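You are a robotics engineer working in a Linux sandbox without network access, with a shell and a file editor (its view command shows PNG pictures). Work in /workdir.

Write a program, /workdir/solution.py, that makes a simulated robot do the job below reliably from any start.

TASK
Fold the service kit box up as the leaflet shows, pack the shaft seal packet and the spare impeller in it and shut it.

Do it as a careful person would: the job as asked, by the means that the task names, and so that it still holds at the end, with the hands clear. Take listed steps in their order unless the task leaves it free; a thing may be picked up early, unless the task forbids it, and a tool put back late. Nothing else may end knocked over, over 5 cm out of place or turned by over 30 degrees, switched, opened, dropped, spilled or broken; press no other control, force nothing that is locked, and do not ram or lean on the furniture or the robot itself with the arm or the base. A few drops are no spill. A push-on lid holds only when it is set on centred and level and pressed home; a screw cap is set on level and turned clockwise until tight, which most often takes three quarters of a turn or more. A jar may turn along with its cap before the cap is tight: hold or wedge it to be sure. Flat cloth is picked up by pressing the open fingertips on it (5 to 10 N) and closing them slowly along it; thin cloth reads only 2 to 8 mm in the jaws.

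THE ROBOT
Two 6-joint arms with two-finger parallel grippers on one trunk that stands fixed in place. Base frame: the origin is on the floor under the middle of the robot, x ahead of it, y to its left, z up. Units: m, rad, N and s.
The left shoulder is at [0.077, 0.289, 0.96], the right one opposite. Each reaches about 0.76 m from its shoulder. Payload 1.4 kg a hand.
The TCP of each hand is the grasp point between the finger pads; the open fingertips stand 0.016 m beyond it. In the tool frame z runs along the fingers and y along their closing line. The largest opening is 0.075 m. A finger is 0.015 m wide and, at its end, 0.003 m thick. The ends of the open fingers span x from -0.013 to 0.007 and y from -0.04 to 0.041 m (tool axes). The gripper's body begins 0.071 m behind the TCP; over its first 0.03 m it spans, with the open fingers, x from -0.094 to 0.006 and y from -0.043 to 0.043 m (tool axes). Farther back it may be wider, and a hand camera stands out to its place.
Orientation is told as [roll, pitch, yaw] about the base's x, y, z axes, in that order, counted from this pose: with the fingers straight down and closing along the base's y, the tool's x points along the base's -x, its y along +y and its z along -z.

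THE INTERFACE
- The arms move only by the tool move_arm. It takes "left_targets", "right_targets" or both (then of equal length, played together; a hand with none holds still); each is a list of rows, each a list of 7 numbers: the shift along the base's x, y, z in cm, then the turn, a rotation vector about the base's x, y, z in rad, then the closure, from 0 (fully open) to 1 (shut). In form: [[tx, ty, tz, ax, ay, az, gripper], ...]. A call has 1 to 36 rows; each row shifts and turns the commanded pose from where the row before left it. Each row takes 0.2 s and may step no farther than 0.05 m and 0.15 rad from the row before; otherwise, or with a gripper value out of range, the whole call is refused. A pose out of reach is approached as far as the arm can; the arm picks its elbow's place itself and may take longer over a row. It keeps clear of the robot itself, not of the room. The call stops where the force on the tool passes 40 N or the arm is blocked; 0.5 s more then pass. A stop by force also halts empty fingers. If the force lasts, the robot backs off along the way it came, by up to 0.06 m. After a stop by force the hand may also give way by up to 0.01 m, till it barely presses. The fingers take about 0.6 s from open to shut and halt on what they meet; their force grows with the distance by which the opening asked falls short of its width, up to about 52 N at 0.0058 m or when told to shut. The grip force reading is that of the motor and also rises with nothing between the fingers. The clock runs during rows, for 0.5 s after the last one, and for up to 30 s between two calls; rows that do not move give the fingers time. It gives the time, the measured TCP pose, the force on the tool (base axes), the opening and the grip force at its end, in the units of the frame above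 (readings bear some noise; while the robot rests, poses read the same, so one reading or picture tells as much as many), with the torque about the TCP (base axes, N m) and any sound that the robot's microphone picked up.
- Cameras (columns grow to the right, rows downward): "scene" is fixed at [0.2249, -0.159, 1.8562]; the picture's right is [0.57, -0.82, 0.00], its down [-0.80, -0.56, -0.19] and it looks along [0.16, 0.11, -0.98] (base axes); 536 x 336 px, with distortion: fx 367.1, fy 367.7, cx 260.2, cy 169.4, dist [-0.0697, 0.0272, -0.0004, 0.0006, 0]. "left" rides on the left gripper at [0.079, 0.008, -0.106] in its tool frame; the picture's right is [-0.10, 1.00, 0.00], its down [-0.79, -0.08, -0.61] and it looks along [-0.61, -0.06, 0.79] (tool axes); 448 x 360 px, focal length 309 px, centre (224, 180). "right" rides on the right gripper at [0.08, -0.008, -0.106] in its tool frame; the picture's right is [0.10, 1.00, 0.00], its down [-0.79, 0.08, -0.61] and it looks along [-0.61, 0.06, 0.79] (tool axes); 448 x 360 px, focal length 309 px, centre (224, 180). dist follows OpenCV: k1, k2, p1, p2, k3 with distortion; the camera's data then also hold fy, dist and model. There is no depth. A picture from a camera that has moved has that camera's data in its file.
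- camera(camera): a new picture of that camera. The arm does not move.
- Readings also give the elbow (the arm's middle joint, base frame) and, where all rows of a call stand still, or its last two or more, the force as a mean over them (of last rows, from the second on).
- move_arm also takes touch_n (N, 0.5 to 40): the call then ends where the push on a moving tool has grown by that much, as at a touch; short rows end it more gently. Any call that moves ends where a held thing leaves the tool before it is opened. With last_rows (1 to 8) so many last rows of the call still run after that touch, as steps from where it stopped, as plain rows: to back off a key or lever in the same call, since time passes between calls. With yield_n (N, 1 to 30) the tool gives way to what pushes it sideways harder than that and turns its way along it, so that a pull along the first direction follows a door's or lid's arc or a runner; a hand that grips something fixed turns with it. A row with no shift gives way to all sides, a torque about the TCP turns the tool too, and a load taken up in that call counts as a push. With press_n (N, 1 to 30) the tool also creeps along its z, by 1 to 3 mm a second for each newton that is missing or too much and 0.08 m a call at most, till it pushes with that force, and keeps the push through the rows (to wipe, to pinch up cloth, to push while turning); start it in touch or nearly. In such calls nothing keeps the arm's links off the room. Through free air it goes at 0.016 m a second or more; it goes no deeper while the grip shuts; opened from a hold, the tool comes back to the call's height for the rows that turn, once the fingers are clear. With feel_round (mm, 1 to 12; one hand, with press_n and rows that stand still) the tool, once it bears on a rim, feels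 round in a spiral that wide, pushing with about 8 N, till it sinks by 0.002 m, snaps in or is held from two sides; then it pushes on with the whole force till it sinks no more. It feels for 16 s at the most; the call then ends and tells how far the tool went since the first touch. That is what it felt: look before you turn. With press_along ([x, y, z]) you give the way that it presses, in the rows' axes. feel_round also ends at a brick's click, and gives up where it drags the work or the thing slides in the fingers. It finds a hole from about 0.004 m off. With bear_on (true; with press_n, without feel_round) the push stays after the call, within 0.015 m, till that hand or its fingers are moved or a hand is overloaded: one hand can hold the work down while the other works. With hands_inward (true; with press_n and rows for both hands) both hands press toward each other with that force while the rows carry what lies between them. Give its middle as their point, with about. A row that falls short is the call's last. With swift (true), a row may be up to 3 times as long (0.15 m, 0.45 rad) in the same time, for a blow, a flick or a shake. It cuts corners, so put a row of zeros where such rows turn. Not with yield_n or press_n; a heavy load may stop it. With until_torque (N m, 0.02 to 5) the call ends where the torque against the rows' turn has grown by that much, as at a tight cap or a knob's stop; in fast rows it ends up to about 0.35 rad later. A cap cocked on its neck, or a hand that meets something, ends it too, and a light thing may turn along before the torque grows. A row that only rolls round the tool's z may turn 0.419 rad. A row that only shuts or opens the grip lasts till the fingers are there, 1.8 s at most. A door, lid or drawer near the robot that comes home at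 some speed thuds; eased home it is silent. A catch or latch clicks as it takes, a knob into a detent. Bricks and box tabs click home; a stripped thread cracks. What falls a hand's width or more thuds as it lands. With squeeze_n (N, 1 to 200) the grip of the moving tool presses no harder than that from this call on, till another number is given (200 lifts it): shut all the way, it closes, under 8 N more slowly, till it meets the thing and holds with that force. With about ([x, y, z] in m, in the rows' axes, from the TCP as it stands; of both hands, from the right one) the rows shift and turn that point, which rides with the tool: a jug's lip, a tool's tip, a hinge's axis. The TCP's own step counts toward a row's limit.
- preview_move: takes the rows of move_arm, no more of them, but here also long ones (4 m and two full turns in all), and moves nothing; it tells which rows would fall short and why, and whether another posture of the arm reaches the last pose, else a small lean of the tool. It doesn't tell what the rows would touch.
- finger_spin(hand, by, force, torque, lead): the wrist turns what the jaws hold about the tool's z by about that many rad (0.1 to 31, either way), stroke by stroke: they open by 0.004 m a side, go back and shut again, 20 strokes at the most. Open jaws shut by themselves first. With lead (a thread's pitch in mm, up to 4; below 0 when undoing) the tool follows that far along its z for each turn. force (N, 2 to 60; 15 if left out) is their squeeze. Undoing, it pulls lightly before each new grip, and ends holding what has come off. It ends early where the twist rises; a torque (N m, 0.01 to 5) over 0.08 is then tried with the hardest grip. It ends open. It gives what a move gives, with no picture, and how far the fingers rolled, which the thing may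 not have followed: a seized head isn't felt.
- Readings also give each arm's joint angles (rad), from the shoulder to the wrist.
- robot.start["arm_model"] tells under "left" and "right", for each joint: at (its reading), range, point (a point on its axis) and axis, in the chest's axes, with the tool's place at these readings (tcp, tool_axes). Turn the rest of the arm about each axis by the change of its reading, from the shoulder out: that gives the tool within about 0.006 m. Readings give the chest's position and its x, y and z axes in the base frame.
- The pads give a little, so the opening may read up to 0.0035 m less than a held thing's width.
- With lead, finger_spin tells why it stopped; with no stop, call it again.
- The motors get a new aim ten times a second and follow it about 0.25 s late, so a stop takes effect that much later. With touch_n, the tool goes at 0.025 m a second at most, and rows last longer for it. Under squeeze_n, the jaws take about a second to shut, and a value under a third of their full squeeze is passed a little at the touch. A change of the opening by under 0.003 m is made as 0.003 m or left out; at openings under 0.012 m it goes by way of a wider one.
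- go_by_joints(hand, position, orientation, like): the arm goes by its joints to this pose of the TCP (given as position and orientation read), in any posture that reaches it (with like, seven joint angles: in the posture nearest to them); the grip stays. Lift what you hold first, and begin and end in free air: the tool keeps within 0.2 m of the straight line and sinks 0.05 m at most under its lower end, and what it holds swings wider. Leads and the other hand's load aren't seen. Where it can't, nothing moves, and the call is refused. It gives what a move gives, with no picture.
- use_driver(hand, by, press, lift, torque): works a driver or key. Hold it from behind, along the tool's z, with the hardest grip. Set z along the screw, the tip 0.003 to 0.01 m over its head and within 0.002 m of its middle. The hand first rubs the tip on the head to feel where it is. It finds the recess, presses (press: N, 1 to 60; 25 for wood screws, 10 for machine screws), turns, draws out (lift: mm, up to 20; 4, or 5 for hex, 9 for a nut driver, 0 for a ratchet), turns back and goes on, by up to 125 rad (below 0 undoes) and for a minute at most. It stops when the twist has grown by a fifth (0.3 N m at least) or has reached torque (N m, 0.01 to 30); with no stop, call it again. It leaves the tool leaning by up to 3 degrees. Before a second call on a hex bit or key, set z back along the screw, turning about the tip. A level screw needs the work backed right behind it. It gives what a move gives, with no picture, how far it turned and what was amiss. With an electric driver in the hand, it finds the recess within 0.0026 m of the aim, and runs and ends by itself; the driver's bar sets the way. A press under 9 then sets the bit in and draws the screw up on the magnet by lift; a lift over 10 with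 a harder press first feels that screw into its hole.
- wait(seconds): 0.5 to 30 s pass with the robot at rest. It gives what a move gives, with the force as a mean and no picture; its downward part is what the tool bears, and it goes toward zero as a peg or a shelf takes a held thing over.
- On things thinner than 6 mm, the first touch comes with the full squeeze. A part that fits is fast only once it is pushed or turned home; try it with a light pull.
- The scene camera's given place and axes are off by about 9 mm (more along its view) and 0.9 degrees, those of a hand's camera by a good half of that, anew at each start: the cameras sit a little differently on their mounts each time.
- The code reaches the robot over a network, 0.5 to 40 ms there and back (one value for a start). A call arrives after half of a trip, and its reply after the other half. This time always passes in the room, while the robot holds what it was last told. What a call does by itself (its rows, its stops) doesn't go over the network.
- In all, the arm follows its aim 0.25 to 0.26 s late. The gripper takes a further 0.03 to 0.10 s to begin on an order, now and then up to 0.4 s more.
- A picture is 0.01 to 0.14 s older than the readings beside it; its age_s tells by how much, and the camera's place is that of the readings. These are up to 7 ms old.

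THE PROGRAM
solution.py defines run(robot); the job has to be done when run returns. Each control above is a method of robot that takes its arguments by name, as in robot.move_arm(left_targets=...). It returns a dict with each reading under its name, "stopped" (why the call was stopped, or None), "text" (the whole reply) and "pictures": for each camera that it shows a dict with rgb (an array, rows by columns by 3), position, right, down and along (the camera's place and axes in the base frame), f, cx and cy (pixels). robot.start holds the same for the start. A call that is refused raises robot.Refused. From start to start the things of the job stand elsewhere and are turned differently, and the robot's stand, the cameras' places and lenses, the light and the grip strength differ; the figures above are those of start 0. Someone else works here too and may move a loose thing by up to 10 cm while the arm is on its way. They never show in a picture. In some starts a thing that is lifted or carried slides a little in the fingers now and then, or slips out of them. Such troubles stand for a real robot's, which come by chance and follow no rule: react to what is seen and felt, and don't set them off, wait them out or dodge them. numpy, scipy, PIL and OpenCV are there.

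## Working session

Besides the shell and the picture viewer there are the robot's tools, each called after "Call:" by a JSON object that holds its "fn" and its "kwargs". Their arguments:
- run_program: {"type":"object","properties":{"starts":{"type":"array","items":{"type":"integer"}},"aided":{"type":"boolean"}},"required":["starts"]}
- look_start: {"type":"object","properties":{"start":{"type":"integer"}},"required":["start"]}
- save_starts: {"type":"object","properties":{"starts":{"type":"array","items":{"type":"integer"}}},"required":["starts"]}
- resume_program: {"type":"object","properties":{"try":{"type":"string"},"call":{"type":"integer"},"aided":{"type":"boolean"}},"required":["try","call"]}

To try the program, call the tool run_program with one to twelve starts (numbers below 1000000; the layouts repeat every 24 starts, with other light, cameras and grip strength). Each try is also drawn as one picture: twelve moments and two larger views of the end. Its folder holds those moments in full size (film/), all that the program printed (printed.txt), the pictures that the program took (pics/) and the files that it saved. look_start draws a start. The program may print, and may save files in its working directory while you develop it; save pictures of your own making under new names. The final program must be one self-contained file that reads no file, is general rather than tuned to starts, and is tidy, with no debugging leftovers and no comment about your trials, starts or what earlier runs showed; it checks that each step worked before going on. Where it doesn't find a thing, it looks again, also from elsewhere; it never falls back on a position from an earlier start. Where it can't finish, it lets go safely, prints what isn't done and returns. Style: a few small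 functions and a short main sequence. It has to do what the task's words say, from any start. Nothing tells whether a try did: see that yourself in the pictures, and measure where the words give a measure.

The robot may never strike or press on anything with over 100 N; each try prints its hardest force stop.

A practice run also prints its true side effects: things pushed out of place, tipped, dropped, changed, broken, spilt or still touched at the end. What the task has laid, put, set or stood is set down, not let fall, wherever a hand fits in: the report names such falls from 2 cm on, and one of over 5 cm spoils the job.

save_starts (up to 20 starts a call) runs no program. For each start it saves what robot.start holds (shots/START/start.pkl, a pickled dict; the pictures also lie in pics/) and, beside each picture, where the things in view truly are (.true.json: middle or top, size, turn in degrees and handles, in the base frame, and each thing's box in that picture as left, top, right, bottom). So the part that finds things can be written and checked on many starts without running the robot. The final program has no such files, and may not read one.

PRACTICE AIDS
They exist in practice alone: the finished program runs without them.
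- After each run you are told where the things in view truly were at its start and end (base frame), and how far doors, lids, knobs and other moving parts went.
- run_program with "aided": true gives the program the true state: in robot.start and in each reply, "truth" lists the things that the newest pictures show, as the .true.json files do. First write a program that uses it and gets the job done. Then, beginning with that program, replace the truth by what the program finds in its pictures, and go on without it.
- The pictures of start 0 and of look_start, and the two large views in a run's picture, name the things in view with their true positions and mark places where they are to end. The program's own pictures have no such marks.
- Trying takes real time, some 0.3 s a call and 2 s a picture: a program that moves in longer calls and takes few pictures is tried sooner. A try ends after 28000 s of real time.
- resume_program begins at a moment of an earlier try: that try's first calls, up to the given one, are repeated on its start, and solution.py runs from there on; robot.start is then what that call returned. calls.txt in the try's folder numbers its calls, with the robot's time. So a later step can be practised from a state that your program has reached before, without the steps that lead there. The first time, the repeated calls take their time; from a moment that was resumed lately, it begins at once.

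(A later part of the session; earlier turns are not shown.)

```bash
cd /workdir; cat dev/p1b.py dev/p2.py
```

```text
from p1 import *


# ---------------------------------------------------------------- the table seen from above

CELL = 4.0
GRID = np.stack([*np.meshgrid(np.arange(0, 1000, CELL), np.arange(-600, 720, CELL), indexing="ij"),
                 np.full((250, 330), TABLE)], -1)


def cells(points):
    """Column and row in the grid."""
    return ((points[..., :2] - GRID[0, 0, :2]) / CELL)[..., ::-1]


def disc(radius):
    return cv2.getStructuringElement(cv2.MORPH_ELLIPSE, (2 * int(radius) + 1,) * 2)


def grown(mask, radius):
    return cv2.dilate(mask.astype(np.uint8), disc(radius)) > 0


def blobs(mask, smallest_radius):
    """The connected parts of a mask, largest first, without what is thin."""
    count, labels, stats, _ = cv2.connectedComponentsWithStats(
        cv2.morphologyEx(mask.astype(np.uint8), cv2.MORPH_OPEN, disc(smallest_radius)))
    return [labels == 1 + i for i in np.argsort(-stats[1:, cv2.CC_STAT_AREA])[:12]]


def filled(mask):
    """The convex hull of a mask."""
    hull = np.zeros(mask.shape, np.uint8)
    if mask.any():
        cv2.fillConvexPoly(hull, cv2.convexHull(cv2.findNonZero(mask.astype(np.uint8))), 1)
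    return hull > 0


def distance_to(mask):
    return CELL * cv2.distanceTransform((~mask).astype(np.uint8), cv2.DIST_L2, 5)


def table_tone(warmth, lightness):
    """Warmth and lightness of the table, which is the coolest large and bright area."""
    bright = lightness > np.percentile(lightness, 90) - 0.6
    counts, edges = np.histogram(warmth[bright], np.arange(-0.6, 1, 0.01))
    counts = gaussian_filter(counts.astype(float), 1.5)
    peaks = (counts >= np.roll(counts, 1)) & (counts >= np.roll(counts, -1)) & (counts > 0.3 * counts.max())
    tone = edges[peaks.argmax()] + 0.005
    return tone, np.median(lightness[bright & (np.abs(warmth - tone) < 0.03)])


SIZES = {"packet": vec(70, 50, 18), "impeller": vec(54, 54, 16)}


def item_hulls(item, origin, yaw):
    """The corners of the packet, or points round the impeller's two rims."""
    if item == "packet":
        rim = np.array([heading(a) for a in (45, 135, 225, 315)]) * SIZES[item] / np.sqrt(2)
    else:
        rim = np.array([heading(a) for a in range(0, 360, 30)]) * SIZES[item] / 2
    return [vec(*origin[:2], TABLE) + np.r_[rim, rim + SIZES[item] * Z] @ turn(Z, yaw).T]


def silhouette(hulls, eye=1e7 * Z):
    """The grid cells that convex pieces hide from an eye, or else that lie under them."""
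    mask = np.zeros(GRID.shape[:2], np.uint8)
    for hull in hulls:
        ray = hull - eye
        spots = cells(eye + ray * (TABLE - eye[2]) / np.minimum(ray[:, 2:], -10))
        cv2.fillConvexPoly(mask, cv2.convexHull(np.round(16 * spots).astype(np.int32)), 1, shift=4)
    return mask > 0


def lookup(image, points, outside=0.0):
    return sample(image, cells(points), outside)


class Overview:
    """A picture laid out on the table's plane, in tones relative to the table's own."""

    def __init__(self, view, height, hidden, bare):
        self.eye = view.position - (height - TABLE) * Z
        uv = view.project(GRID + (height - TABLE) * Z)
        self.seen = (sample(hidden.astype(np.float32), uv, 1) < 0.5) & ((GRID - self.eye) @ view.axes[:, 2] > 30)
        warmth, lightness = (sample(image, uv) for image in tones(view))
        if bare is None or np.sum(bare & self.seen) < 300:
            bare = (GRID[..., 0] > 300) & (GRID[..., 0] < 750) & (np.abs(GRID[..., 1]) < 400)
        tone = table_tone(warmth[bare & self.seen], lightness[bare & self.seen]) if np.any(bare & self.seen) else (0, 0)
        self.warmth, self.lightness = warmth - tone[0], lightness - tone[1]
        pale = np.interp(sample(view.rgb[..., 0], uv), (235, 252), (0.33, 0.2))
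        self.card = np.where(self.lightness > -1.6, np.clip((self.warmth - pale) / 0.1, -1, 1), -0.3) * self.seen

    def match(self, evidence, hulls, origin, yaws, within):
        """The place and yaw at which a thing's silhouette covers the most evidence, and how much of it agrees."""
        column, row = np.clip(np.round(cells(origin)), 0, vec(*GRID.shape[1::-1]) - 1).astype(int)
        origin, best = GRID[row, column], (-np.inf,)
        near = np.pad((np.linalg.norm(GRID - origin, axis=2) < within)[1:-1, 1:-1], 1)
        for yaw in yaws:
            shape = silhouette(hulls(origin, yaw), self.eye)
            kernel = 2 * shape.astype(np.float32) - grown(shape, 4)
            rows, columns = np.nonzero(kernel)
            top, left = rows.min(initial=row), columns.min(initial=column)
            kernel = kernel[top:rows.max(initial=row) + 1, left:columns.max(initial=column) + 1]
            response = cv2.filter2D(evidence.astype(np.float32), -1, kernel, anchor=(int(column - left), int(row - top)),
                                    borderType=cv2.BORDER_CONSTANT)
            i, j = np.unravel_index(np.where(near, response, -np.inf).argmax(), near.shape)
            if response[i, j] > best[0]:
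                best = response[i, j], yaw, GRID[i, j] + CELL * vec(peak(*response[i - 1:i + 2, j]), peak(*response[i, j - 1:j + 2]), 0)
        _, yaw, place = best
        shape = silhouette(hulls(place, yaw), self.eye)
        return place, yaw, np.sum(evidence[shape] > 0.3) / max(np.sum(shape & self.seen), 0.4 * shape.sum(), 1)

    def find_box(self, origin, yaws, angles, within):
        return self.match(self.card, lambda place, yaw: box_hulls(place, yaw, angles), origin, yaws, within)

    def find_angle(self, belief, panel, expected):
        """The angle of one crease that best explains where card is seen; near the expected one if in doubt."""
        def evidence(angle):
            angles = np.where(np.array(NAMES) == panel, angle, belief.angles)
            shape = silhouette(box_hulls(vec(*belief.x[:2], TABLE), belief.x[3], angles), self.eye)
            return self.card[shape].sum() - 0.5 * abs(angle - expected)

        return max(range(0, 111, 5), key=evidence)

    def find_item(self, item, origin, allowed, within):
        """The blue packet or the brass impeller."""
        colour = -self.warmth - 0.06 if item == "packet" else self.warmth - 0.05
        evidence = np.clip(colour / 0.08, 0, 1) * (self.seen & allowed)
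        for reach in (within, 30):
            origin, yaw, agrees = self.match(evidence, lambda place, yaw: item_hulls(item, place, yaw), origin,
                                             range(0, 180 if item == "packet" else 1, 4), reach)
        return origin, yaw, agrees

    def find_table(self, box):
        """The part of the table's top that is in view, given the cells that the box hides."""
        bare = self.seen & (self.lightness > -0.6) & (np.abs(self.warmth) < 0.06)
        return max(blobs(bare | box, 3), key=lambda blob: np.sum(blob & box), default=box)

    def find_leaflet(self, box, table):
        cream = self.seen & (self.lightness > -0.6) & (self.warmth > 0.08) & ~grown(box, 5)
        cream &= filled(table | (GRID[..., 0] + GRID[..., 1] / 2 > 700))
        for reach in (0, 10):
            parts = blobs(grown(cream, reach), 3)
            if parts and parts[0].sum() > 1500:
                return filled(parts[0])
        return np.zeros_like(box)
from p1b import *
import re
from scipy.spatial.distance import cdist
TRUNK = np.array([[x, y, z] for x in (-30, 165) for y in (-400, 400) for z in (802, 862)], float)
BULGES = np.random.default_rng(0).normal(size=(240, 6)) * np.linspace(0, 0.45, 240)[:, None]


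# ---------------------------------------------------------------- moving

class Rig:
    """The robot: moves are queued for each hand, in the box frame, and then played together."""

    def __init__(self, robot):
        self.robot = robot
        self.belief = Belief(robot.start)
        self.arms = self.belief.arms
        self.rows = {name: [] for name in HANDS}
        self.origin, self.axes = np.zeros(3), np.eye(3)
        self.adrift, self.heard, self.items, self.retries = set(), [], {}, 0
        self.table = self.table_depth = self.leaflet = self.reserved = self.vantage = None
        self.leaflet_distance, self.leaflet_lean = np.full(GRID.shape[:2], 999.0), np.zeros(3)
        self.scene_shift = np.zeros(3)

    def vary(self, cost):
        """Costs with some noise on them after a setback, so that another way is tried."""
        return cost + 0.15 * min(self.retries, 2) * np.random.default_rng(self.retries).normal(size=np.shape(cost))

    def use_box_frame(self):
        self.origin, self.axes = self.belief.origin, self.belief.axes

    def at(self, name, commanded=False):
        """Place and axes of the hand's working point in the box frame."""
        arm = self.arms[name]
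        p, R = arm.pose(arm.aim if commanded else None)
        return (p - self.origin) @ self.axes, self.axes.T @ R

    def push(self, name):
        return self.arms[name].push() @ self.axes

    def to(self, name, p=None, R=None, force=None, width=None, speed=60, spin=30):
        """Queue a straight move of the working point; what is left out stays as it is."""
        arm = self.arms[name]
        p0, R0 = self.at(name, commanded=True)
        force0, width0 = arm.force @ self.axes, arm.width
        shift = np.zeros(3) if p is None else p - p0
        rotation = np.zeros(3) if R is None else logm(R @ R0.T)
        more = np.zeros(3) if force is None else force - force0
        seconds = np.linalg.norm([shift / speed, rotation / (spin * DEG), more / 15], axis=1).max()
        count = max(1, int(np.ceil(seconds / 0.2)))
        for u in np.arange(1, count + 1) / count:
            self.rows[name] += arm.row(
                self.origin + self.axes @ (p0 + u * shift), self.axes @ expm(u * rotation) @ R0,
                self.axes @ (force0 + u * more), width0 if width is None else width0 + u * (width - width0))

    def stay(self, name, count=1):
        closure = float(np.clip(1 - self.arms[name].width / OPEN, 0, 1))
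        self.rows[name] += [[0.0] * 6 + [closure]] * count

    def jaws(self, name, width):
        """Queue a row that only works the jaws, which lasts till they are there."""
        self.stay(name)
        self.arms[name].width = width
        self.stay(name, 2)

    def room(self, balls):
        """How far the balls of an arm keep from the robot's trunk and from the leaflet."""
        x, y, z = np.moveaxis(balls[..., :10, :], -1, 0)
        trunk = np.hypot(np.maximum(x - 165, 0), np.maximum(np.abs(z - 832) - 30, 0))
        shoulder = np.sqrt((x - 60) ** 2 + (np.abs(y) - 300) ** 2 + (z - 968) ** 2) - 68
        leaflet = 0.9 * lookup(self.leaflet_distance, balls[..., :10, :] - (z[..., None] - TABLE) * self.leaflet_lean, 999)
        return (np.min([trunk, shoulder, leaflet], 0) - RADII[:10]).min(-1)

    def travel(self, name, p, R, width=None):
        """Queue a move through free air, joint by joint, bent as needed to keep high and clear of everything."""
        arm, mate = self.arms[name], self.arms[other(name)]
        start = arm.aim + arm.slack(arm.aim)
        goal = solve(arm.shoulder, self.origin + self.axes @ (p - R @ arm.point), self.axes @ R)[0]

        def path(bulge, count):
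            u = np.linspace(0, 1, count + 1)[:, None]
            return start + u * (goal - start) + 4 * u * (1 - u) * bulge[..., None, :]

        joints = path(BULGES, 14)
        balls = balls_of(arm.shoulder, joints, arm.opening)
        fixed = balls_of(mate.shoulder, np.array([mate.joints, mate.sent]), mate.opening).reshape(-1, 3)
        card = self.belief.outline()[::5]
        card = card[card[:, 2] > TABLE + 20]
        gaps = cdist(balls.reshape(-1, 3), np.r_[fixed, card]) - np.r_[RADII, RADII, np.zeros(len(card))]
        room = np.concatenate([gaps.min(1).reshape(balls.shape[:-1]) - RADII, balls[..., 2] - RADII - TABLE - 50,
                               self.room(balls)[..., None],
                               300 * np.minimum(joints - JOINT_LOW, JOINT_HIGH - joints)], -1)
        wanted = np.minimum(np.minimum(room[0, 0], room[0, -1]) - 3, 35)
        bulge = BULGES[(np.maximum(wanted - room, 0).max(1).sum(1) + 15 * np.linalg.norm(BULGES, axis=1)).argmin()]
        tcp, axes = chain(arm.shoulder, path(bulge, 24))[:2]
        pace = np.maximum(np.linalg.norm(np.diff(tcp, axis=0), axis=1) / 42,
                          np.linalg.norm(logm(axes[1:] @ axes[:-1].swapaxes(1, 2)), axis=1) / 0.125)
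        for tcp, axes in zip(*chain(arm.shoulder, path(bulge, int(24 * pace.max()) + 1)[1:])[:2]):
            self.rows[name] += arm.row(tcp + axes @ arm.point, axes, np.zeros(3), arm.width if width is None else width)

    def play(self, may_slip=False, **options):
        """Send what is queued. With `may_slip`, the hands go on to their goals when card slides out of the jaws."""
        count = max(map(len, self.rows.values()))
        for name in HANDS:
            if self.rows[name]:
                self.stay(name, count - len(self.rows[name]))
        rows, self.rows = {n: r for n, r in self.rows.items() if r}, {name: [] for name in HANDS}
        for i in range(0, count, 36):
            reply = self.note(self.robot.move_arm(**{n + "_targets": r[i:i + 36] for n, r in rows.items()}, **options))
            if reply["stopped"]:
                for name, arm in self.arms.items():
                    goal, force = self.at(name, commanded=True), arm.force @ self.axes
                    arm.rest()
                    self.adrift.add(name)
                    if may_slip and "held thing" in reply["stopped"]:
                        self.to(name, *goal, force)
                if any(self.rows.values()):
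                    return self.play(may_slip)
                raise Stuck("a move was cut short: " + reply["stopped"])
            for row, metres in re.findall(r"row (\d+):[^)]*short by ([\d.]+) m", reply["text"]):
                self.adrift.update(rows)
                if float(metres) > 0.02 or any(np.any(np.array(r)[i + int(row):, :6]) for r in rows.values()):
                    for name in rows:
                        self.arms[name].rest()
                    raise Stuck("a move fell short")

    def resync(self, name):
        """In free air, make the commanded pose a known one again."""
        arm = self.arms[name]
        tcp, R = chain(arm.shoulder, arm.joints)[:2]
        orientation = Rotation.from_matrix(R @ upright(180).T).as_euler("xyz")
        arm.rest()
        self.note(self.robot.go_by_joints(hand=name, position=list(tcp / 1000), orientation=list(orientation)))
        self.adrift.discard(name)

    def note(self, reply):
        for name, arm in self.arms.items():
            if name + "_position" in reply:
                arm.read(reply)
        self.heard += re.findall("click|thud", reply.get("text", ""))
        return reply

    def picture(self, camera):
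        return self.note(self.robot.camera(camera=camera))["pictures"][camera]

    def hidden(self, view):
        """The pixels that show the robot itself."""
        return covered(view, [TRUNK] + [hull for arm in self.arms.values() for hull in hand_hulls(arm)], 4)

    def overview(self, camera, picture=None, hidden=True):
        picture = picture or self.picture(camera)
        if camera == "scene":
            view = View(picture, 1000 * np.array(picture["position"]) + self.scene_shift)
        else:
            view = self.belief.hand_view(camera, picture)
        bare = None if self.table is None else self.table & ~self.box_cells(view.position) & ~self.leaflet
        return Overview(view, self.belief.origin[2], hidden & self.hidden(view), bare)

    def box_cells(self, *eye):
        return silhouette(box_hulls(vec(*self.belief.x[:2], TABLE), self.belief.x[3], self.belief.angles), *eye)

    def overhang(self, points):
        """By how much points in the box frame are too near the table's edge to be pressed on."""
        return np.maximum(15 - lookup(self.table_depth, self.origin + points @ self.axes.T), 0)

    def local(self, points):
        """From the base frame to the box frame."""
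        return (points - self.origin) @ self.axes

    def look(self, name, picture=None):
        """Refresh the belief from this hand's camera."""
        picture, belief = picture or self.picture(name), self.belief
        share = belief.see_box(name, picture)
        if share < 0.68:
            yaws = belief.x[3] + np.arange(-30, 31, 2)
            place, yaw, agrees = self.overview(name, picture).find_box(belief.origin, yaws, belief.angles, 130)
            if agrees > 0.7:
                belief.place_box(place, yaw)
                share = belief.see_box(name, picture)
        self.use_box_frame()
        return share

    def joints_for(self, name, p, R):
        """Joint angles and reach margin for poses of the fingertips in the box frame."""
        return solve(self.arms[name].shoulder, self.origin + (p - R @ TIP) @ self.axes.T, self.axes @ R)


def leaning(toward, degrees):
    """The turn that makes fingers that point down point toward a heading."""
    return turn(np.cross(heading(toward), Z), degrees)


def calibrate(rig, name):
    """Look at the flat blank from several postures to learn where this arm and its camera truly are."""
    axes = np.array([leaning(toward, lean) @ upright(side) for lean in (10, 28)
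                     for toward in range(0, 360, 45) for side in range(0, 360, 30)])

    def usable(along):
        places = 110 * Z + along * Y - 40 * axes[:, :, 2] * [1, 1, 0]
        joints, margin = rig.joints_for(name, places, axes)
        room = rig.room(balls_of(rig.arms[name].shoulder, joints, OPEN))
        fine = (margin > 0.12) & (np.abs(joints[:, 5]) < 1.4) & (room > 30)
        return min(fine.sum(), 40) - abs(along) / 10, places[fine], axes[fine], joints[fine]

    _, places, axes, joints = max(map(usable, range(-160, 81, 40)), key=lambda option: option[0])
    wrists = joints[:, 3:] * [1, 1, 0.5]
    chosen = [np.linalg.norm(wrists - wrists.mean(0), axis=1).argmin()]
    while len(chosen) < 5:
        chosen.append(np.linalg.norm(wrists[:, None] - wrists[chosen], axis=2).min(1).argmax())
    pictures, shares = [], []
    for i in chosen[:1] + sorted(chosen[1:], key=lambda i: joints[i, 5]):
        rig.travel(name, places[i], axes[i], width=OPEN)
        rig.stay(name)
        rig.play()
        pictures.append(rig.picture(name))
        shares.append(rig.look(name, pictures[-1]))
    tips = rig.belief.see_fingertips(name, pictures)
    print("calibrate", name, len(places), places[0], np.round(shares, 2).tolist(), tips)
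    rig.use_box_frame()
    if max(shares) < 0.6:
        raise Stuck(f"the {name} hand's camera does not find the blank")
```

```bash
cd /workdir; sed -n 1,330p dev/p3.py
```

```text
from p2 import *
from collections import namedtuple
from itertools import product
from scipy.spatial.distance import cdist
HOLD = 18
SHUT = 1.0

# ---------------------------------------------------------------- choosing postures

READY = {"left": vec(300, 330, 930), "right": vec(300, -330, 930)}


def rate(rig, name, tips, axes, force, opening=OPEN):
    """How well an arm follows each path (1 is comfortable, below 0 impossible), and where its balls pass.

    The robot's own guards watch the commanded posture, which a press leads far beyond the true one: both count.
    """
    shoulder = rig.arms[name].shoulder
    joints, margin = rig.joints_for(name, tips, axes)
    tcp, R, joint_axes, points = chain(shoulder, joints)
    lever = np.cross(joint_axes, (tcp + R @ TIP)[..., None, :] - points)
    lag = np.sum(lever * (force @ rig.axes.T)[..., None, :], -1) / STIFFNESS
    margin = np.min([margin, 0.03 + np.minimum(joints + lag - JOINT_LOW, JOINT_HIGH - joints - lag).min(-1),
                     5 * (0.25 - np.abs(lag).max(-1))], 0)
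    joints = np.concatenate([joints, joints + lag], -2)
    balls = balls_of(shoulder, joints, np.tile(np.broadcast_to(opening, len(force)), 2)[:, None, None])
    camera = balls[..., :margin.shape[-1], 6, 2].min(-1) - TABLE - 45
    worst = np.min([margin.min(-1) / 0.15, rig.room(balls).min(-1) / 20, camera / 20], 0)
    return np.minimum(worst, 1) - 0.1 * np.abs(joints[..., 5]).max(-1), balls


def clearance(points, tips, axes, opening):
    """Distance from a hand in each pose to the nearest of the points."""
    local = np.einsum("...ki,...ij->...kj", points - tips[..., None, :], axes)
    x, y, back = local[..., 0], np.abs(local[..., 1]) - opening / 2, -local[..., 2]
    fingers = np.max([-back, x - 7, (-x - 6 - 1.1 * back) / 1.5, -x - 96, (y - 3 - 0.5 * back) / 1.1, y - 58], 0)
    return np.minimum(fingers, np.linalg.norm(local + TIP - BALLS[6], axis=-1) - 35).min(-1)


def postures(leans, step):
    """Tool axes with the fingers leaning in all directions and the camera on all sides, and their lean."""
    choices = list(product(leans, range(0, 360, step), range(0, 360, step)))
    return np.array([leaning(toward, lean) @ upright(side) for lean, toward, side in choices]), np.array(choices)[:, 0]


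def level_postures(leans, step):
    """Tool axes with both fingertips at one height, and their lean."""
    choices = list(product(leans, range(0, 360, step)))
    return np.array([leaning(side, lean) @ upright(side) for lean, side in choices]), np.abs(choices)[:, 0]


PUSH_AXES, PUSH_LEAN = postures((8, 18, 28, 38), 30)


def panel_frame(rig, name, **angles):
    """Rotation and shift of a panel in the box frame, with some creases set to other angles."""
    values = [angles.get(n, rig.belief.angle(n)) for n in NAMES]
    rotations, shifts = fold_up(np.zeros(3), 0, values)[:2]
    return (rotations, shifts) if name is None else (rotations[NAMES.index(name)], shifts[NAMES.index(name)])


def raised_card(rig, *states, skip=None):
    """Outline points of the card that stand above the table, now and in the states to come."""
    points, kept = [], np.array(NAMES)[EDGE_PANEL] != skip
    for angles in ({},) + states:
        rotations, shifts = panel_frame(rig, None, **angles)
        points.append((np.einsum("nij,nj->ni", rotations[EDGE_PANEL], EDGE_POINT) + shifts[EDGE_PANEL])[kept][::3])
    points = np.concatenate(points)
    return np.r_[points[points[:, 2] > 12], [-1000 * Z]]


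# ways for one hand to keep the box still: fingertip places, tool axes, costs, the downward force, and the jaws' opening
Holds = namedtuple("Holds", "tips axes cost press opening")


def pins(rig, places, *states, opening=OPEN):
    """The fingertips press the card down: apart, they keep it from turning too; shut, they need less room."""
    axes, lean = level_postures(range(-36, 37, 12), 15) if opening == OPEN else postures((10, 22, 34), 30)
    tips, axes, lean = np.repeat(places, len(axes), 0), np.tile(axes, (len(places), 1, 1)), np.tile(lean, len(places))
    room = clearance(raised_card(rig, *states), tips, axes, opening)
    return Holds(tips + 6 * np.abs(axes[:, 2, :1]) * Z, axes, lean / 150 + np.maximum(1.5 - room / 6, 0), HOLD, opening)


def grips(rig, panels=("side+", "side-"), press=0, *states):
    """The jaws take a raised side wall or wing from above."""
    tips, axes, cost = [], [], []
    for panel in panels:
        card, flap = raised_card(rig, *states, skip=panel), FLAPS[panel]
        for slide, side, lean in product(np.linspace(-1.2, 1.2, 6) * flap.slides[-1], (90, 270), range(-30, 41, 10)):
            tips.append(flap.crease + slide * Y + (flap.length - 27) * Z)
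            axes.append(leaning(side, -lean) @ upright(side))
            cost.append(abs(lean) / 150 + max(2 - clearance(card, tips[-1], axes[-1], 50) / 5, 0))
    return Holds(np.array(tips), np.array(axes), np.array(cost), press, 0)


def hold_cost(rig, holds):
    """The holds' own costs, and those of pressing where the table does not back the card."""
    spread = holds.opening / 2 * holds.axes[:, :, 1]
    return holds.cost + holds.press / 300 * (rig.overhang(holds.tips + spread) + rig.overhang(holds.tips - spread))


def best_of(scores, places, count):
    """The highest scores in each neighbourhood of places."""
    group = np.unique(np.round(places / 20), axis=0, return_inverse=True)[1].ravel()
    order = np.argsort(-scores)
    return np.concatenate([order[group[order] == g][:count] for g in range(group.max() + 1)])


def gaps(postures, path):
    """For each posture of one arm, the least distance from it to the other arm along a path."""
    distance = cdist(postures.reshape(-1, 3), path.reshape(-1, 3)).reshape(len(postures), len(RADII), -1, len(RADII))
    return (distance.min(2) - RADII - RADII[:, None]).min((1, 2))


def share_out(rig, tips, axes, force, opening, cost, holds):
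    """Pick the working hand and one of its paths, and the other hand's hold."""
    best = (-np.inf,)
    for name in HANDS:
        work, a = rate(rig, name, tips, axes, force, opening)
        hold, b = rate(rig, other(name), holds.tips[:, None] + [0 * Z, 70 * Z], np.stack([holds.axes] * 2, 1),
                       np.array([-holds.press * Z, 0 * Z]), vec(holds.opening, OPEN))
        work, hold = work - cost, hold - hold_cost(rig, holds)
        shortlist = best_of(hold, holds.tips, 30)
        for i in sorted(best_of(work, tips[:, 1], 20), key=lambda i: -work[i]):
            twist = np.abs(np.cross(tips[i] - holds.tips[shortlist, None], force)[..., 2]).max(-1) * (holds.opening > 0)
            total = work[i] + hold[shortlist] - np.maximum(twist - 75 - 3 * holds.opening, 0) / 200
            j, total = shortlist[total > best[0]], total[total > best[0]]
            if len(j):
                gap = np.minimum(*(gaps(b[j, 2 * k], half) for k, half in enumerate(np.split(a[i], 2))))
                total += np.minimum(gap / 10 - 2.3, 0)
                k = total.argmax()
                best = max(best, (total[k], name, i, j[k], (work[i], hold[j[k]], gap[k])))
    return best


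# ---------------------------------------------------------------- holding and moving the box

def lift_off(rig, name):
    """Let go and raise the hand."""
    arm = rig.arms[name]
    if arm.width == 0:
        rig.to(name, force=0 * Z)
        rig.jaws(name, min(arm.opening + 30, OPEN))
        rig.play(may_slip=True)
    rig.to(name, force=0 * Z)
    arm.point = TIP
    p = rig.at(name, commanded=True)[0]
    rig.to(name, p + max(np.clip(150 - p[2], 0, 30), 90 - p[2]) * Z, speed=100)


def withdraw(rig, *names):
    """Take the hands to their own sides."""
    for name in names:
        if np.linalg.norm(rig.arms[name].pose()[0] - READY[name]) > 25:
            lift_off(rig, name)
            rig.travel(name, rig.local(READY[name]), rig.axes.T @ leaning(0, 15) @ upright(180), width=OPEN)
            rig.play(may_slip=True)
        if name in rig.adrift:
            rig.resync(name)


def hover(rig, name, tip, axes):
    rig.arms[name].point = TIP
    rig.travel(name, tip, axes, width=OPEN)
    rig.stay(name)
    rig.play()


def approach(rig, name, tip, axes):
    """Hover at a place in the box frame and see exactly where the box is, from higher up if need be."""
    for higher in (0, 70, 0):
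        origin = rig.origin
        hover(rig, name, tip + higher * Z, axes)
        share = rig.look(name)
        print("look", name, round(share, 2))
        if np.linalg.norm(rig.origin - origin) > 35:
            raise Stuck("the box is not where it was")
        if share > 0.55 and not higher:
            return
    raise Stuck("the box's outline is not to be seen")


def take_hold(rig, name, holds, j):
    place = holds.tips[j]
    approach(rig, name, place + 80 * Z, holds.axes[j])
    if holds.opening == 0:
        rig.to(name, place + 45 * Z, width=50, speed=100)
        rig.to(name, place)
        rig.play()
        if not nip(rig, name, 25):
            raise Stuck("a wall was missed")
    else:
        rig.jaws(name, holds.opening)
        rig.to(name, place + 14 * Z, speed=100)
        rig.to(name, place, speed=25)
    rig.to(name, force=-holds.press * Z)
    rig.play()
    rig.debug("hold", name)


def way_to(rig, pose):
    """The shift in the box frame and the turn that lead to a pose."""
    return rig.local(vec(*pose[:2], rig.origin[2])), pose[2] - rig.belief.x[3]


def slide_box(rig, pose, holds):
    """Take the box by a wall and slide it over the table to a pose, or as far toward it as one hand can go."""
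    stages, best = [(0, 70), (0, 0), (0.5, 0), (1, 0), (1, 70)], (-np.inf,)
    for share, name in product((1, 0.7, 0.5, 0.3), HANDS):
        shift, twist = (share * part for part in way_to(rig, pose))
        tips = np.stack([holds.tips @ turn(Z, u * twist).T + u * shift + up * Z for u, up in stages], 1)
        axes = np.stack([turn(Z, u * twist) @ holds.axes for u, _ in stages], 1)
        score = rate(rig, name, tips, axes, np.zeros((5, 3)))[0] - rig.vary(holds.cost) + share / 2
        if score.max() > best[0]:
            best = score.max(), name, score.argmax(), shift, twist, tips
    score, name, j, shift, twist, tips = best
    print("slide", name, round(score, 2), holds.tips[j], shift, round(twist))
    take_hold(rig, name, holds, j)
    p0, R0 = rig.at(name)
    count = int(max(np.linalg.norm(tips[j, 3] - tips[j, 1]) / 10, abs(twist) / 3)) + 1
    for u in np.arange(1, count + 1) / count:
        T = turn(Z, u * twist)
        rig.to(name, T @ holds.tips[j] + u * shift + 2 * Z, T @ holds.axes[j])
    rig.stay(name)
    rig.play()
    rig.debug("slid", name)
    p1, R1 = rig.at(name)
    turned = logm(R1 @ R0.T)[2] / DEG
    rig.belief.x[:2] += (rig.axes @ (p1 - turn(Z, turned) @ p0))[:2]
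    rig.belief.x[3] += turned
    rig.belief.loosen(8, 4)
    rig.use_box_frame()
    lift_off(rig, name)
    rig.to(name, rig.at(name, commanded=True)[0] + 25 * Z, width=OPEN)
    rig.stay(name, 3)
    rig.play()
    share = rig.look(name)
    print("look", round(share, 2))
    withdraw(rig, name)


DRAG_PLACES = np.array([[x, y, CARD] for x in (-60, 0, 60) for y in (-160, -105, -50, 0, 50, 105, 160, 240)]
                       + [[x, y, CARD] for x in (-112, 112) for y in (-50, 0, 50)])


def drag_blank(rig, pose, press=9):
    """Slide and turn the flat blank under the fingertips of both hands."""
    shift, twist = way_to(rig, pose)

    def moved(places, u):
        return places @ turn(Z, u * twist).T + u * shift

    stages = [(0, 70), (0, 0), (0.5, 0), (1, 0), (1, 70)]
    axes, lean = postures((5, 15, 25), 45)
    tips = np.stack([moved(DRAG_PLACES, u) + up * Z for u, up in stages], 1)
    force = np.array([-press * Z * (up == 0) for _, up in stages])
    scores, balls, picks = [], [], []
    for name in HANDS:
        score, passed = rate(rig, name, np.repeat(tips[:, None], len(axes), 1),
                             np.broadcast_to(axes[:, None], (len(tips), len(axes), 5, 3, 3)), force, 0)
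        picks.append((score - lean / 100).argmax(1))
        scores.append(rig.vary((score - lean / 100).max(1)) - rig.overhang(tips).max(1) / 8)
        balls.append(passed[np.arange(len(tips)), picks[-1]])
    gap = (np.linalg.norm(balls[0][:, None, :, :, None] - balls[1][:, :, None], axis=-1) - RADII - RADII[:, None]).min((2, 3, 4))
    total = (scores[0][:, None] + scores[1] + np.minimum(gap / 12 - 3, 0)
             + np.minimum(cdist(DRAG_PLACES, DRAG_PLACES) / 300, 1))
    pair = np.unravel_index(total.argmax(), total.shape)
    print("drag", total[pair], DRAG_PLACES[list(pair)].ravel(), gap[pair])
    places = dict(zip(HANDS, DRAG_PLACES[list(pair)]))
    for name, i, pick in zip(HANDS, pair, picks):
        approach(rig, name, places[name] + 70 * Z, axes[pick[i]])
    for name, place in places.items():
        rig.to(name, place + 14 * Z, width=1)
        rig.to(name, place, speed=25)
        rig.to(name, force=-press * Z)
    rig.play()
    before = np.array([rig.at(name)[0] for name in HANDS])
    count = int(max(np.linalg.norm(moved(p, 1) - p) for p in before) / 10) + 1
    for u in np.arange(1, count + 1) / count:
        for name, place in zip(HANDS, before):
            drag = 0.35 * press * unit(moved(place, u + 0.01) - moved(place, u) + 1e-9)
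            rig.to(name, moved(place, u), force=drag - press * Z, speed=200)
    for name in HANDS:
        rig.stay(name, 2)
    rig.play()
    after = np.array([rig.at(name)[0] for name in HANDS])
    rig.debug(f"dragged {(after - moved(before, 1)).ravel()}")
    for name in HANDS:
        rig.to(name, force=-press * Z)
        rig.to(name, force=np.zeros(3))
        rig.to(name, rig.at(name, commanded=True)[0] + 70 * Z, speed=100)
        rig.to(name, width=OPEN)
        rig.stay(name, 4)
    rig.play()
    turned = np.angle(complex(*(after[0] - after[1])[:2]) / complex(*(before[0] - before[1])[:2]), deg=True)
    rig.belief.place_box(rig.origin + rig.axes @ (after - before @ turn(Z, turned).T).mean(0), rig.belief.x[3] + turned)
    shares = [rig.look(name) for name in HANDS]
    print("looks", np.round(shares, 2).tolist())
    withdraw(rig, *HANDS)


# ---------------------------------------------------------------- folding

# where a point of the hand is to be, the tool axes, the jaws' opening, that point, the way it pushes, and its force
Station = namedtuple("Station", "place axes opening point normal force")


def team_up(rig, choices, route, cost, holds):
    """Hold the box with one hand and bring the other over the start of the best route. Returns hand and choice."""
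    def above(station):
        return station._replace(place=station.place * [1, 1, 0] + max(80, station.place[2] + 40) * Z, opening=OPEN, force=0 * Z)

    routes = [[above(r[0]), *r, above(r[-2])] for r in (route(*choice) for choice in choices)]
    tips = np.array([[s.place + s.axes @ (TIP - s.point) for s in r] for r in routes])
    axes = np.array([[s.axes for s in r] for r in routes])
    score, name, i, j, parts = share_out(rig, tips, axes, np.array([s.force for s in routes[0]]),
                                         np.array([s.opening for s in routes[0]]), rig.vary(cost), holds)
    print(name, np.array(parts), choices[i], "hold", holds.tips[j], holds.axes[j, :, 2] * 10, holds.axes[j, :, 0] * 10)
    take_hold(rig, other(name), holds, j)
    rig.belief.loosen(2, 1.5)
    approach(rig, name, tips[i, 0], axes[i, 0])
    rig.vantage = tips[i, -1], axes[i, -1]
    return name, choices[i]


def inspect(rig, name, panel, expected, least):
    """Read a crease's angle from above the finished work, and withdraw both hands."""
    rig.belief.loosen(3, 1)
    rig.belief.expect(panel, expected, 6)
    lift_off(rig, name)
```

```bash
cd /workdir; sed -n 330,640p dev/p3.py
```

```text
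    lift_off(rig, name)
    hover(rig, name, *rig.vantage)
    picture = rig.picture(name)
    rig.belief.expect(panel, rig.overview(name, picture).find_angle(rig.belief, panel, expected), 6)
    print("coarse", panel, rig.belief.angle(panel))
    share = rig.look(name, picture)
    print("fine", round(share, 2), round(rig.belief.angle(panel)))
    withdraw(rig, name, other(name))
    if rig.belief.angle(panel) < least:
        raise Stuck(f"the {panel} does not stay folded")


def sweep(rig, routes, rows_held=15):
    """Lead each hand through its stations.

    A soft arm only keeps to its path if it is led by the card's resistance, so that push is corrected on the way.
    """
    more = {name: np.zeros(3) for name in routes}
    for k, stations in enumerate(zip(*(route + route[-1:] * 2 for route in routes.values()))):
        for name, s in zip(routes, stations):
            rig.arms[name].point = s.point
            rig.to(name, s.place, s.axes, s.force + more[name], s.opening, speed=40)
            rig.stay(name)
        rig.play(may_slip=True)
        for name, s in zip(routes, stations):
            error = (s.place - rig.at(name)[0]) * (k > 0)
            more[name] += error / vec(11, 11, 8) if s.normal is None else error @ s.normal * s.normal / 10
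            more[name] *= min(1, 3 / max(np.linalg.norm(more[name]), 1e-6))
            rig.debug(f"swept {s.place} {more[name]}", name)
    rig.stay(name, rows_held)
    rig.play()
    rig.debug("held", name)


def slack_start(stations):
    return [stations[0]._replace(force=0 * Z)] + stations[1:]


def back_off(rig, name, stations):
    for s in stations[::-1]:
        rig.arms[name].point = s.point
        rig.to(name, s.place, s.axes, 0 * Z, s.opening)


def set_after(held):
    """The angle to which a crease springs back."""
    return 0.635 * held - 6


def jaws_across(out, side, lean, tilt):
    """Tool axes with the jaws closing across a crease; the fingers lean along it and tilt toward the free edge."""
    along = np.cross(out, Z)
    return turn(along, tilt) @ turn(out, lean) @ upright(np.arctan2(along[1], along[0]) / DEG + side)


def finger(out, axes, opening):
    """The fingertip that lies farther along `out`, in the tool frame."""
    return TIP + np.sign(out @ axes[:, 1]) * opening / 2 * Y


# a point on its crease, the direction to its free edge, its length, the force that bends it there, places along it
Flap = namedtuple("Flap", "crease out length bend slides")
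FLAPS = {"flap": Flap(FLAP * Y, Y, 44.7, 4.2, (-35, 0, 35)),
         "front": Flap(-END * Y, -Y, 109.2, 2.3, (-12, 0, 12)), "top": Flap(-129.6 * Y, -Y, 56.2, 4, (-12, 0, 12))}
for _m, _tag in ((1, "+"), (-1, "-")):
    FLAPS["side" + _tag] = Flap(_m * SIDE * X, _m * X, 53.5, 3.7, (-40, -20, 0, 20, 40))
    FLAPS["wing" + _tag] = Flap(_m * WING * X + 215 * Y, _m * X, 45.5, 3.7, (-18, 0, 18))
EDGE_PUSH = 8.3


def hook_choices(flap):
    """Places along the crease, sides for the camera, leans and tilts, with their costs."""
    choices = list(product(flap.slides, (0, 180), range(-24, 25, 6), (-8, -18, -28)))
    return choices, [(lean / 35) ** 2 + abs(slide) / 300 + tilt / 100 for slide, _, lean, tilt in choices]


def hook_route(flap, angles, slide, side, lean, tilt):
    """The outer finger at the flat flap's edge, and then behind the flap at each of the angles."""
    crease, out, length, bend, _ = flap
    crease = crease + slide * np.abs(np.cross(out, Z)) + 6 * abs(np.sin(lean * DEG)) * Z
    axes = jaws_across(out, side, lean, -7)
    stations = [Station(crease + length * out, axes, OPEN, finger(out, axes, OPEN), -out, -3 * Z - EDGE_PUSH * out)]
    for angle in angles:
        now, opening = np.interp(angle, (70, 125), (-7, tilt)), np.interp(angle, (60, 100), (OPEN, 26))
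        T, axes = turn(np.cross(out, Z), angle), jaws_across(out, side, lean, now)
        overlap = np.interp(angle, (55, 85, 100, 135), (8, 13, 13, 9))
        place = T @ (length * out - CARD / 2 * Z - overlap * turn(np.cross(out, Z), max(90 - angle + now, 0)) @ out)
        place[2] = max(4, place[2] + CARD / 2)
        stations.append(Station(crease + place, axes, opening, finger(out, axes, opening), T @ Z if angle < 50 else None,
                                bend * T @ (Z - np.interp(angle, (35, 70), (1, 0)) * out)))
    return stations


def lift_edge(rig, name, flap, edge, axes):
    """Press a finger's pad against a flat flap's edge and carry the edge up by friction. Tells whether it came."""
    holder, out = other(name), flap.out
    held, press = rig.arms[holder].force @ rig.axes, min(EDGE_PUSH, 3 * flap.bend)
    rig.to(name, edge + 9 * out + 16 * Z, axes, speed=100)
    rig.stay(name)
    rig.to(name, edge + 9 * out, speed=25)
    rig.to(name, force=-4 * Z)
    rig.to(name, edge, force=-4 * Z - 6 * out, speed=15)
    rig.to(holder, force=held + 2 * out)
    rig.stay(name, 2)
    rig.play()
    rig.debug("at edge", name)
    crease = rig.at(name)[0] * [1, 1, 0] + edge[2] * Z - flap.length * out
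    rig.to(name, force=-2 * Z - press * out)
    rig.to(holder, force=held + (press - 4.5) * out)
    for angle in np.r_[0:21:1.5, 21:40:3]:
        T = turn(np.cross(out, Z), angle)
        rig.to(name, crease + flap.length * T @ out, force=T @ (flap.bend * min(0.08 + angle / 16.5, 1) * Z - press * out))
    rig.stay(name, 15)
    rig.play()
    rig.debug("lifted", name)
    came = np.linalg.norm(rig.at(name)[0] - rig.at(name, commanded=True)[0]) < 4.6 * press
    rig.to(name, force=np.zeros(3))
    rig.to(holder, force=held)
    rig.to(name, crease + (flap.length + 12) * out + 38 * Z)
    return came


def lift_flap(rig, name, flap, choice, angle):
    """Raise a flap's edge far enough for a finger to get behind it, and put the finger there."""
    edge, = hook_route(flap, (), *choice)
    rig.arms[name].point = edge.point
    if angle > 9:
        rig.to(name, edge.place + 12 * flap.out + 75 * Z)
    elif not any(lift_edge(rig, name, flap, edge.place, jaws_across(flap.out, *choice[1:3], tilt))
                 for tilt in (-7, -4, -10, -6, -3, -12)):
        raise Stuck("a flap could not be lifted")
    rig.to(name, edge.place + 12 * flap.out + 5 * Z, edge.axes)
    rig.play(); rig.debug("released", name)


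def bear_down(rig, name, station, depth):
    """Press ever harder till the finger has sunk by the given depth, and hold it there."""
    way = unit(station.force / np.linalg.norm(station.force) - Z)
    rig.to(name, force=8 * way)
    rig.stay(name, 3)
    rig.play()
    start, force, sunk = rig.at(name)[0], 8, 0
    for _ in range(25):
        force = np.clip(force + np.clip((depth - sunk) / 4, -1, 1.5), 8, 20)
        rig.to(name, start + sunk * unit(station.force), force=force * way)
        rig.stay(name)
        rig.play()
        sunk = (rig.at(name)[0] - start) @ unit(station.force)
        rig.debug(f"bear {force:.1f} {sunk:.1f}", name)
        if sunk > depth - 1:
            break
    rig.to(name, force=(force - 3) * way)
    rig.stay(name, 15)
    rig.play()
    rig.debug("held", name)


def fold_flap(rig, panel, holds, over, least):
    """Lift a flap's edge, hook the finger behind it, carry it past upright and hold it till the crease has set."""
    flap = FLAPS[panel]
    choices, cost = hook_choices(flap)
    name, choice = team_up(rig, choices, lambda *c: hook_route(flap, (60, min(100, over), over), *c), cost, holds)
    lift_flap(rig, name, flap, choice, rig.belief.angle(panel))
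    if panel.startswith(("side", "wing")):
        stations = hook_route(flap, np.linspace(15, 138, 13), *choice)[1:]
        sweep(rig, {name: slack_start(stations)}, 0)
        bear_down(rig, name, stations[-1], (10.5 if "side" in panel else 6.5) + 4 * (rig.belief.angle(panel) > 70))
    else:
        flap = flap._replace(length=min(flap.length, 97))
        stations = hook_route(flap, np.arange(over, 10, -11)[::-1], *choice)[1:]
        sweep(rig, {name: slack_start(stations)})
    back_off(rig, name, stations[5:])
    for ear in NAMES:
        if PANELS[ear][0] == panel and "ear" in ear:
            rig.belief.expect(ear, -28, 10)
    inspect(rig, name, panel, set_after(over), least)


BASE_PLACES = np.array([[x, y, CARD] for x in range(-40, 41, 20) for y in range(-60, 61, 20)])
LID_PLACES = np.array([[x, y, CARD] for x in range(-60, 61, 20) for y in (120, 140, 160, 185, 210, 235)])
WING_HOLDS = np.array([[x, y, CARD] for x in (10, -10, -30) for y in (197, 215, 233)])


def nip(rig, name, squeeze=20):
    """Shut the jaws and tell whether they hold a single sheet of card."""
    rig.jaws(name, 0)
    rig.play(squeeze_n=squeeze)
    rig.debug("nipped", name)
    return 1 < rig.arms[name].opening < 4.5


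def fold_ear(rig, m, n, holds):
    """Take an ear by its upper edge, swing it in past square and hold it till its crease has set."""
    wall, panel = "side" + "+-"[m < 0], ("front" if n < 0 else "back") + " ear" + "+-"[m < 0]

    def route(side, lean, early, over, count=5):
        stations = []
        for k, angle in enumerate(np.linspace(rig.belief.angle(panel) + early, over, count)):
            R, t = panel_frame(rig, panel, **{panel: angle, wall: min(rig.belief.angle(wall), 88)})
            toward = np.angle(complex(*(n * R[:2, 1])), deg=True)
            stations.append(Station(R @ vec(m * 126, n * (EAR + 37), CARD / 2) + t,
                                    leaning(toward, lean) @ upright(toward + side), 0 if k else 60, TIP, None, 0 * Z))
        return stations

    choices = list(product((0, 180), range(-24, 25, 6), (8, 22), (148,) if n < 0 else (148, 134, 120)))
    cost = [(lean / 40) ** 2 + early / 200 + (148 - over) / 100 for _, lean, early, over in choices]
    name, choice = team_up(rig, choices, route, cost, holds)
    first, *stations = route(*choice, 18)
    rig.to(name, first.place + 25 * Z, first.axes, width=66)
    rig.to(name, first.place)
    rig.play()
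    if not nip(rig, name):
        raise Stuck("the " + panel + " was missed")
    for s in stations:
        rig.to(name, s.place, s.axes, 0.7 * Z)
    rig.stay(name, 40)
    rig.play()
    rig.debug("held", name)
    if not 1 < rig.arms[name].opening < 4.5:
        raise Stuck(f"the {panel} has slipped out")
    back_off(rig, name, stations[11:])
    inspect(rig, name, panel, set_after(choice[-1]), 50)


FRONT_HOLDS = np.array([[x, y, CARD] for x in (-25, 0, 25) for y in (15, 30, 45, 55)])
RAISE_HOLDS = np.array([[x, y, CARD] for x in (-25, 0, 25) for y in (10, 25, 40)])
# the angles of the front wall, its top and its inner wall; how far along that the finger pushes; how hard ahead and down
ROLL = [(15, 10, 0, 52, 0, 0), (28, 10, 0, 44, 0, 0), (40, 10, 0, 38, 0.5, 0), (52, 10, 0, 32, 1.5, 0), (64, 12, 0, 28, 2, 0),
        (76, 15, 0, 26, 2.5, 0), (88, 20, 2, 26, 3, 0.5), (90, 32, 5, 26, 4, 2), (90, 46, 7, 26, 4, 4), (90, 60, 8, 26, 4, 6),
        (90, 74, 9, 26, 3, 7), (90, 88, 10, 26, 2, 8), (90, 90, 14, 28, 2, 8), (90, 90, 22, 30, 2, 8),
        (90, 90, 32, 32, 1, 7), (90, 90, 42, 35, 0, 7), (90, 90, 50, 39, 0, 6), (90, 90, 57, 43, 0, 5), (90, 90, 62, 46, 0, 4)]


def click_tabs(rig, name):
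    """Pinch the rolled wall flat, wring the eased jaws down it till its tabs click, and press its top level."""
    arm = rig.arms[name]
    rig.heard.clear()
    for squeeze in (15, 35, 45, 55):
        if arm.opening > 10:
            rig.jaws(name, 0)
            rig.stay(name, 5)
            rig.play(may_slip=True, squeeze_n=squeeze)
            rig.debug("pinched", name)
    if arm.opening > 10:
        raise Stuck("the inner wall does not go down")
    arm.point, arm.aim, flat = TIP, arm.joints, arm.opening
    wall, axes = rig.at(name)[0] * [1, 1, 0], rig.at(name)[1]

    def pinch(width):
        rig.to(name, force=0 * Z)
        rig.jaws(name, 13)
        rig.to(name, wall + 16 * Z, axes, force=2 * Z)
        rig.play(may_slip=True, squeeze_n=200)
        rig.jaws(name, width)
        rig.stay(name, 4)
        rig.play(may_slip=True)
        rig.debug("eased", name)

    for ease in (0.8, 1.1, 0.6, 0.8, 1.4, 0.4):
        if "click" not in rig.heard:
            pinch(flat + ease)
            rig.to(name, force=-15 * Z)
            for twist in (7, -7, 7, 0):
                rig.to(name, R=turn(Y, twist) @ axes)
            rig.play(may_slip=True)
            rig.debug("slid", name)
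            pinch(flat - 1)
    rig.to(name, force=0 * Z)
    rig.jaws(name, 26)
    rig.play(may_slip=True, squeeze_n=30)
    rig.to(name, wall + 72 * Z)
    rig.jaws(name, 2)
    rig.to(name, wall + 57 * Z + Y, speed=25)
    rig.to(name, force=-16 * Z)
    rig.stay(name, 15)
    rig.play()
    rig.debug("topped", name)
    if "click" not in rig.heard:
        raise Stuck("the tabs did not click")


def roll_front(rig, holds):
    """Push the front wall upright, roll its inner wall over the ears and squeeze the two together till the tabs click."""
    def route(slide, side, lean, tilt, steps=[ROLL[k] for k in (0, 6, 11, -1)]):
        stations = []
        for front, top, inner, radius, ahead, down in steps:
            R, t = panel_frame(rig, "inner", front=front, top=top, inner=inner)
            place, normal = R @ vec(slide, -136.5 - radius, 0) + t, R[:, 2]
            axes = jaws_across(-Y, side, lean, -np.interp(top + inner, (90, 140), (tilt, 0)))
            opening = np.interp(top + inner, (100, 125), (58, place[1] + END + 6))
            back = np.array([[0, 0, 0], [0, 3, 0], [0, 7.5, -13]]) * [1, np.sign(axes[1, 1]), 1] @ axes.T
            stations.append(Station(place - (back @ normal).max() * normal, axes, opening, finger(Y, axes, opening),
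                                    None, vec(0, ahead, -down)))
        return stations

    choices = list(product((-15, 0, 15), (0, 180), range(-24, 25, 6), (-10, 0, 10, 20)))
    name, choice = team_up(rig, choices, route, [(lean / 35) ** 2 + abs(slide) / 300 - tilt / 50
                                                 for slide, _, lean, tilt in choices], holds)
    rig.jaws(name, 58)
    sweep(rig, {name: route(*choice, ROLL)}, 2)
    click_tabs(rig, name)
    for panel in ("top", "inner", "front ear+", "front ear-", "side+", "side-"):
        rig.belief.expect(panel, 90, 1.5)
    inspect(rig, name, "front", 90, 80)
    rig.belief.expect("front", 90, 1)
```

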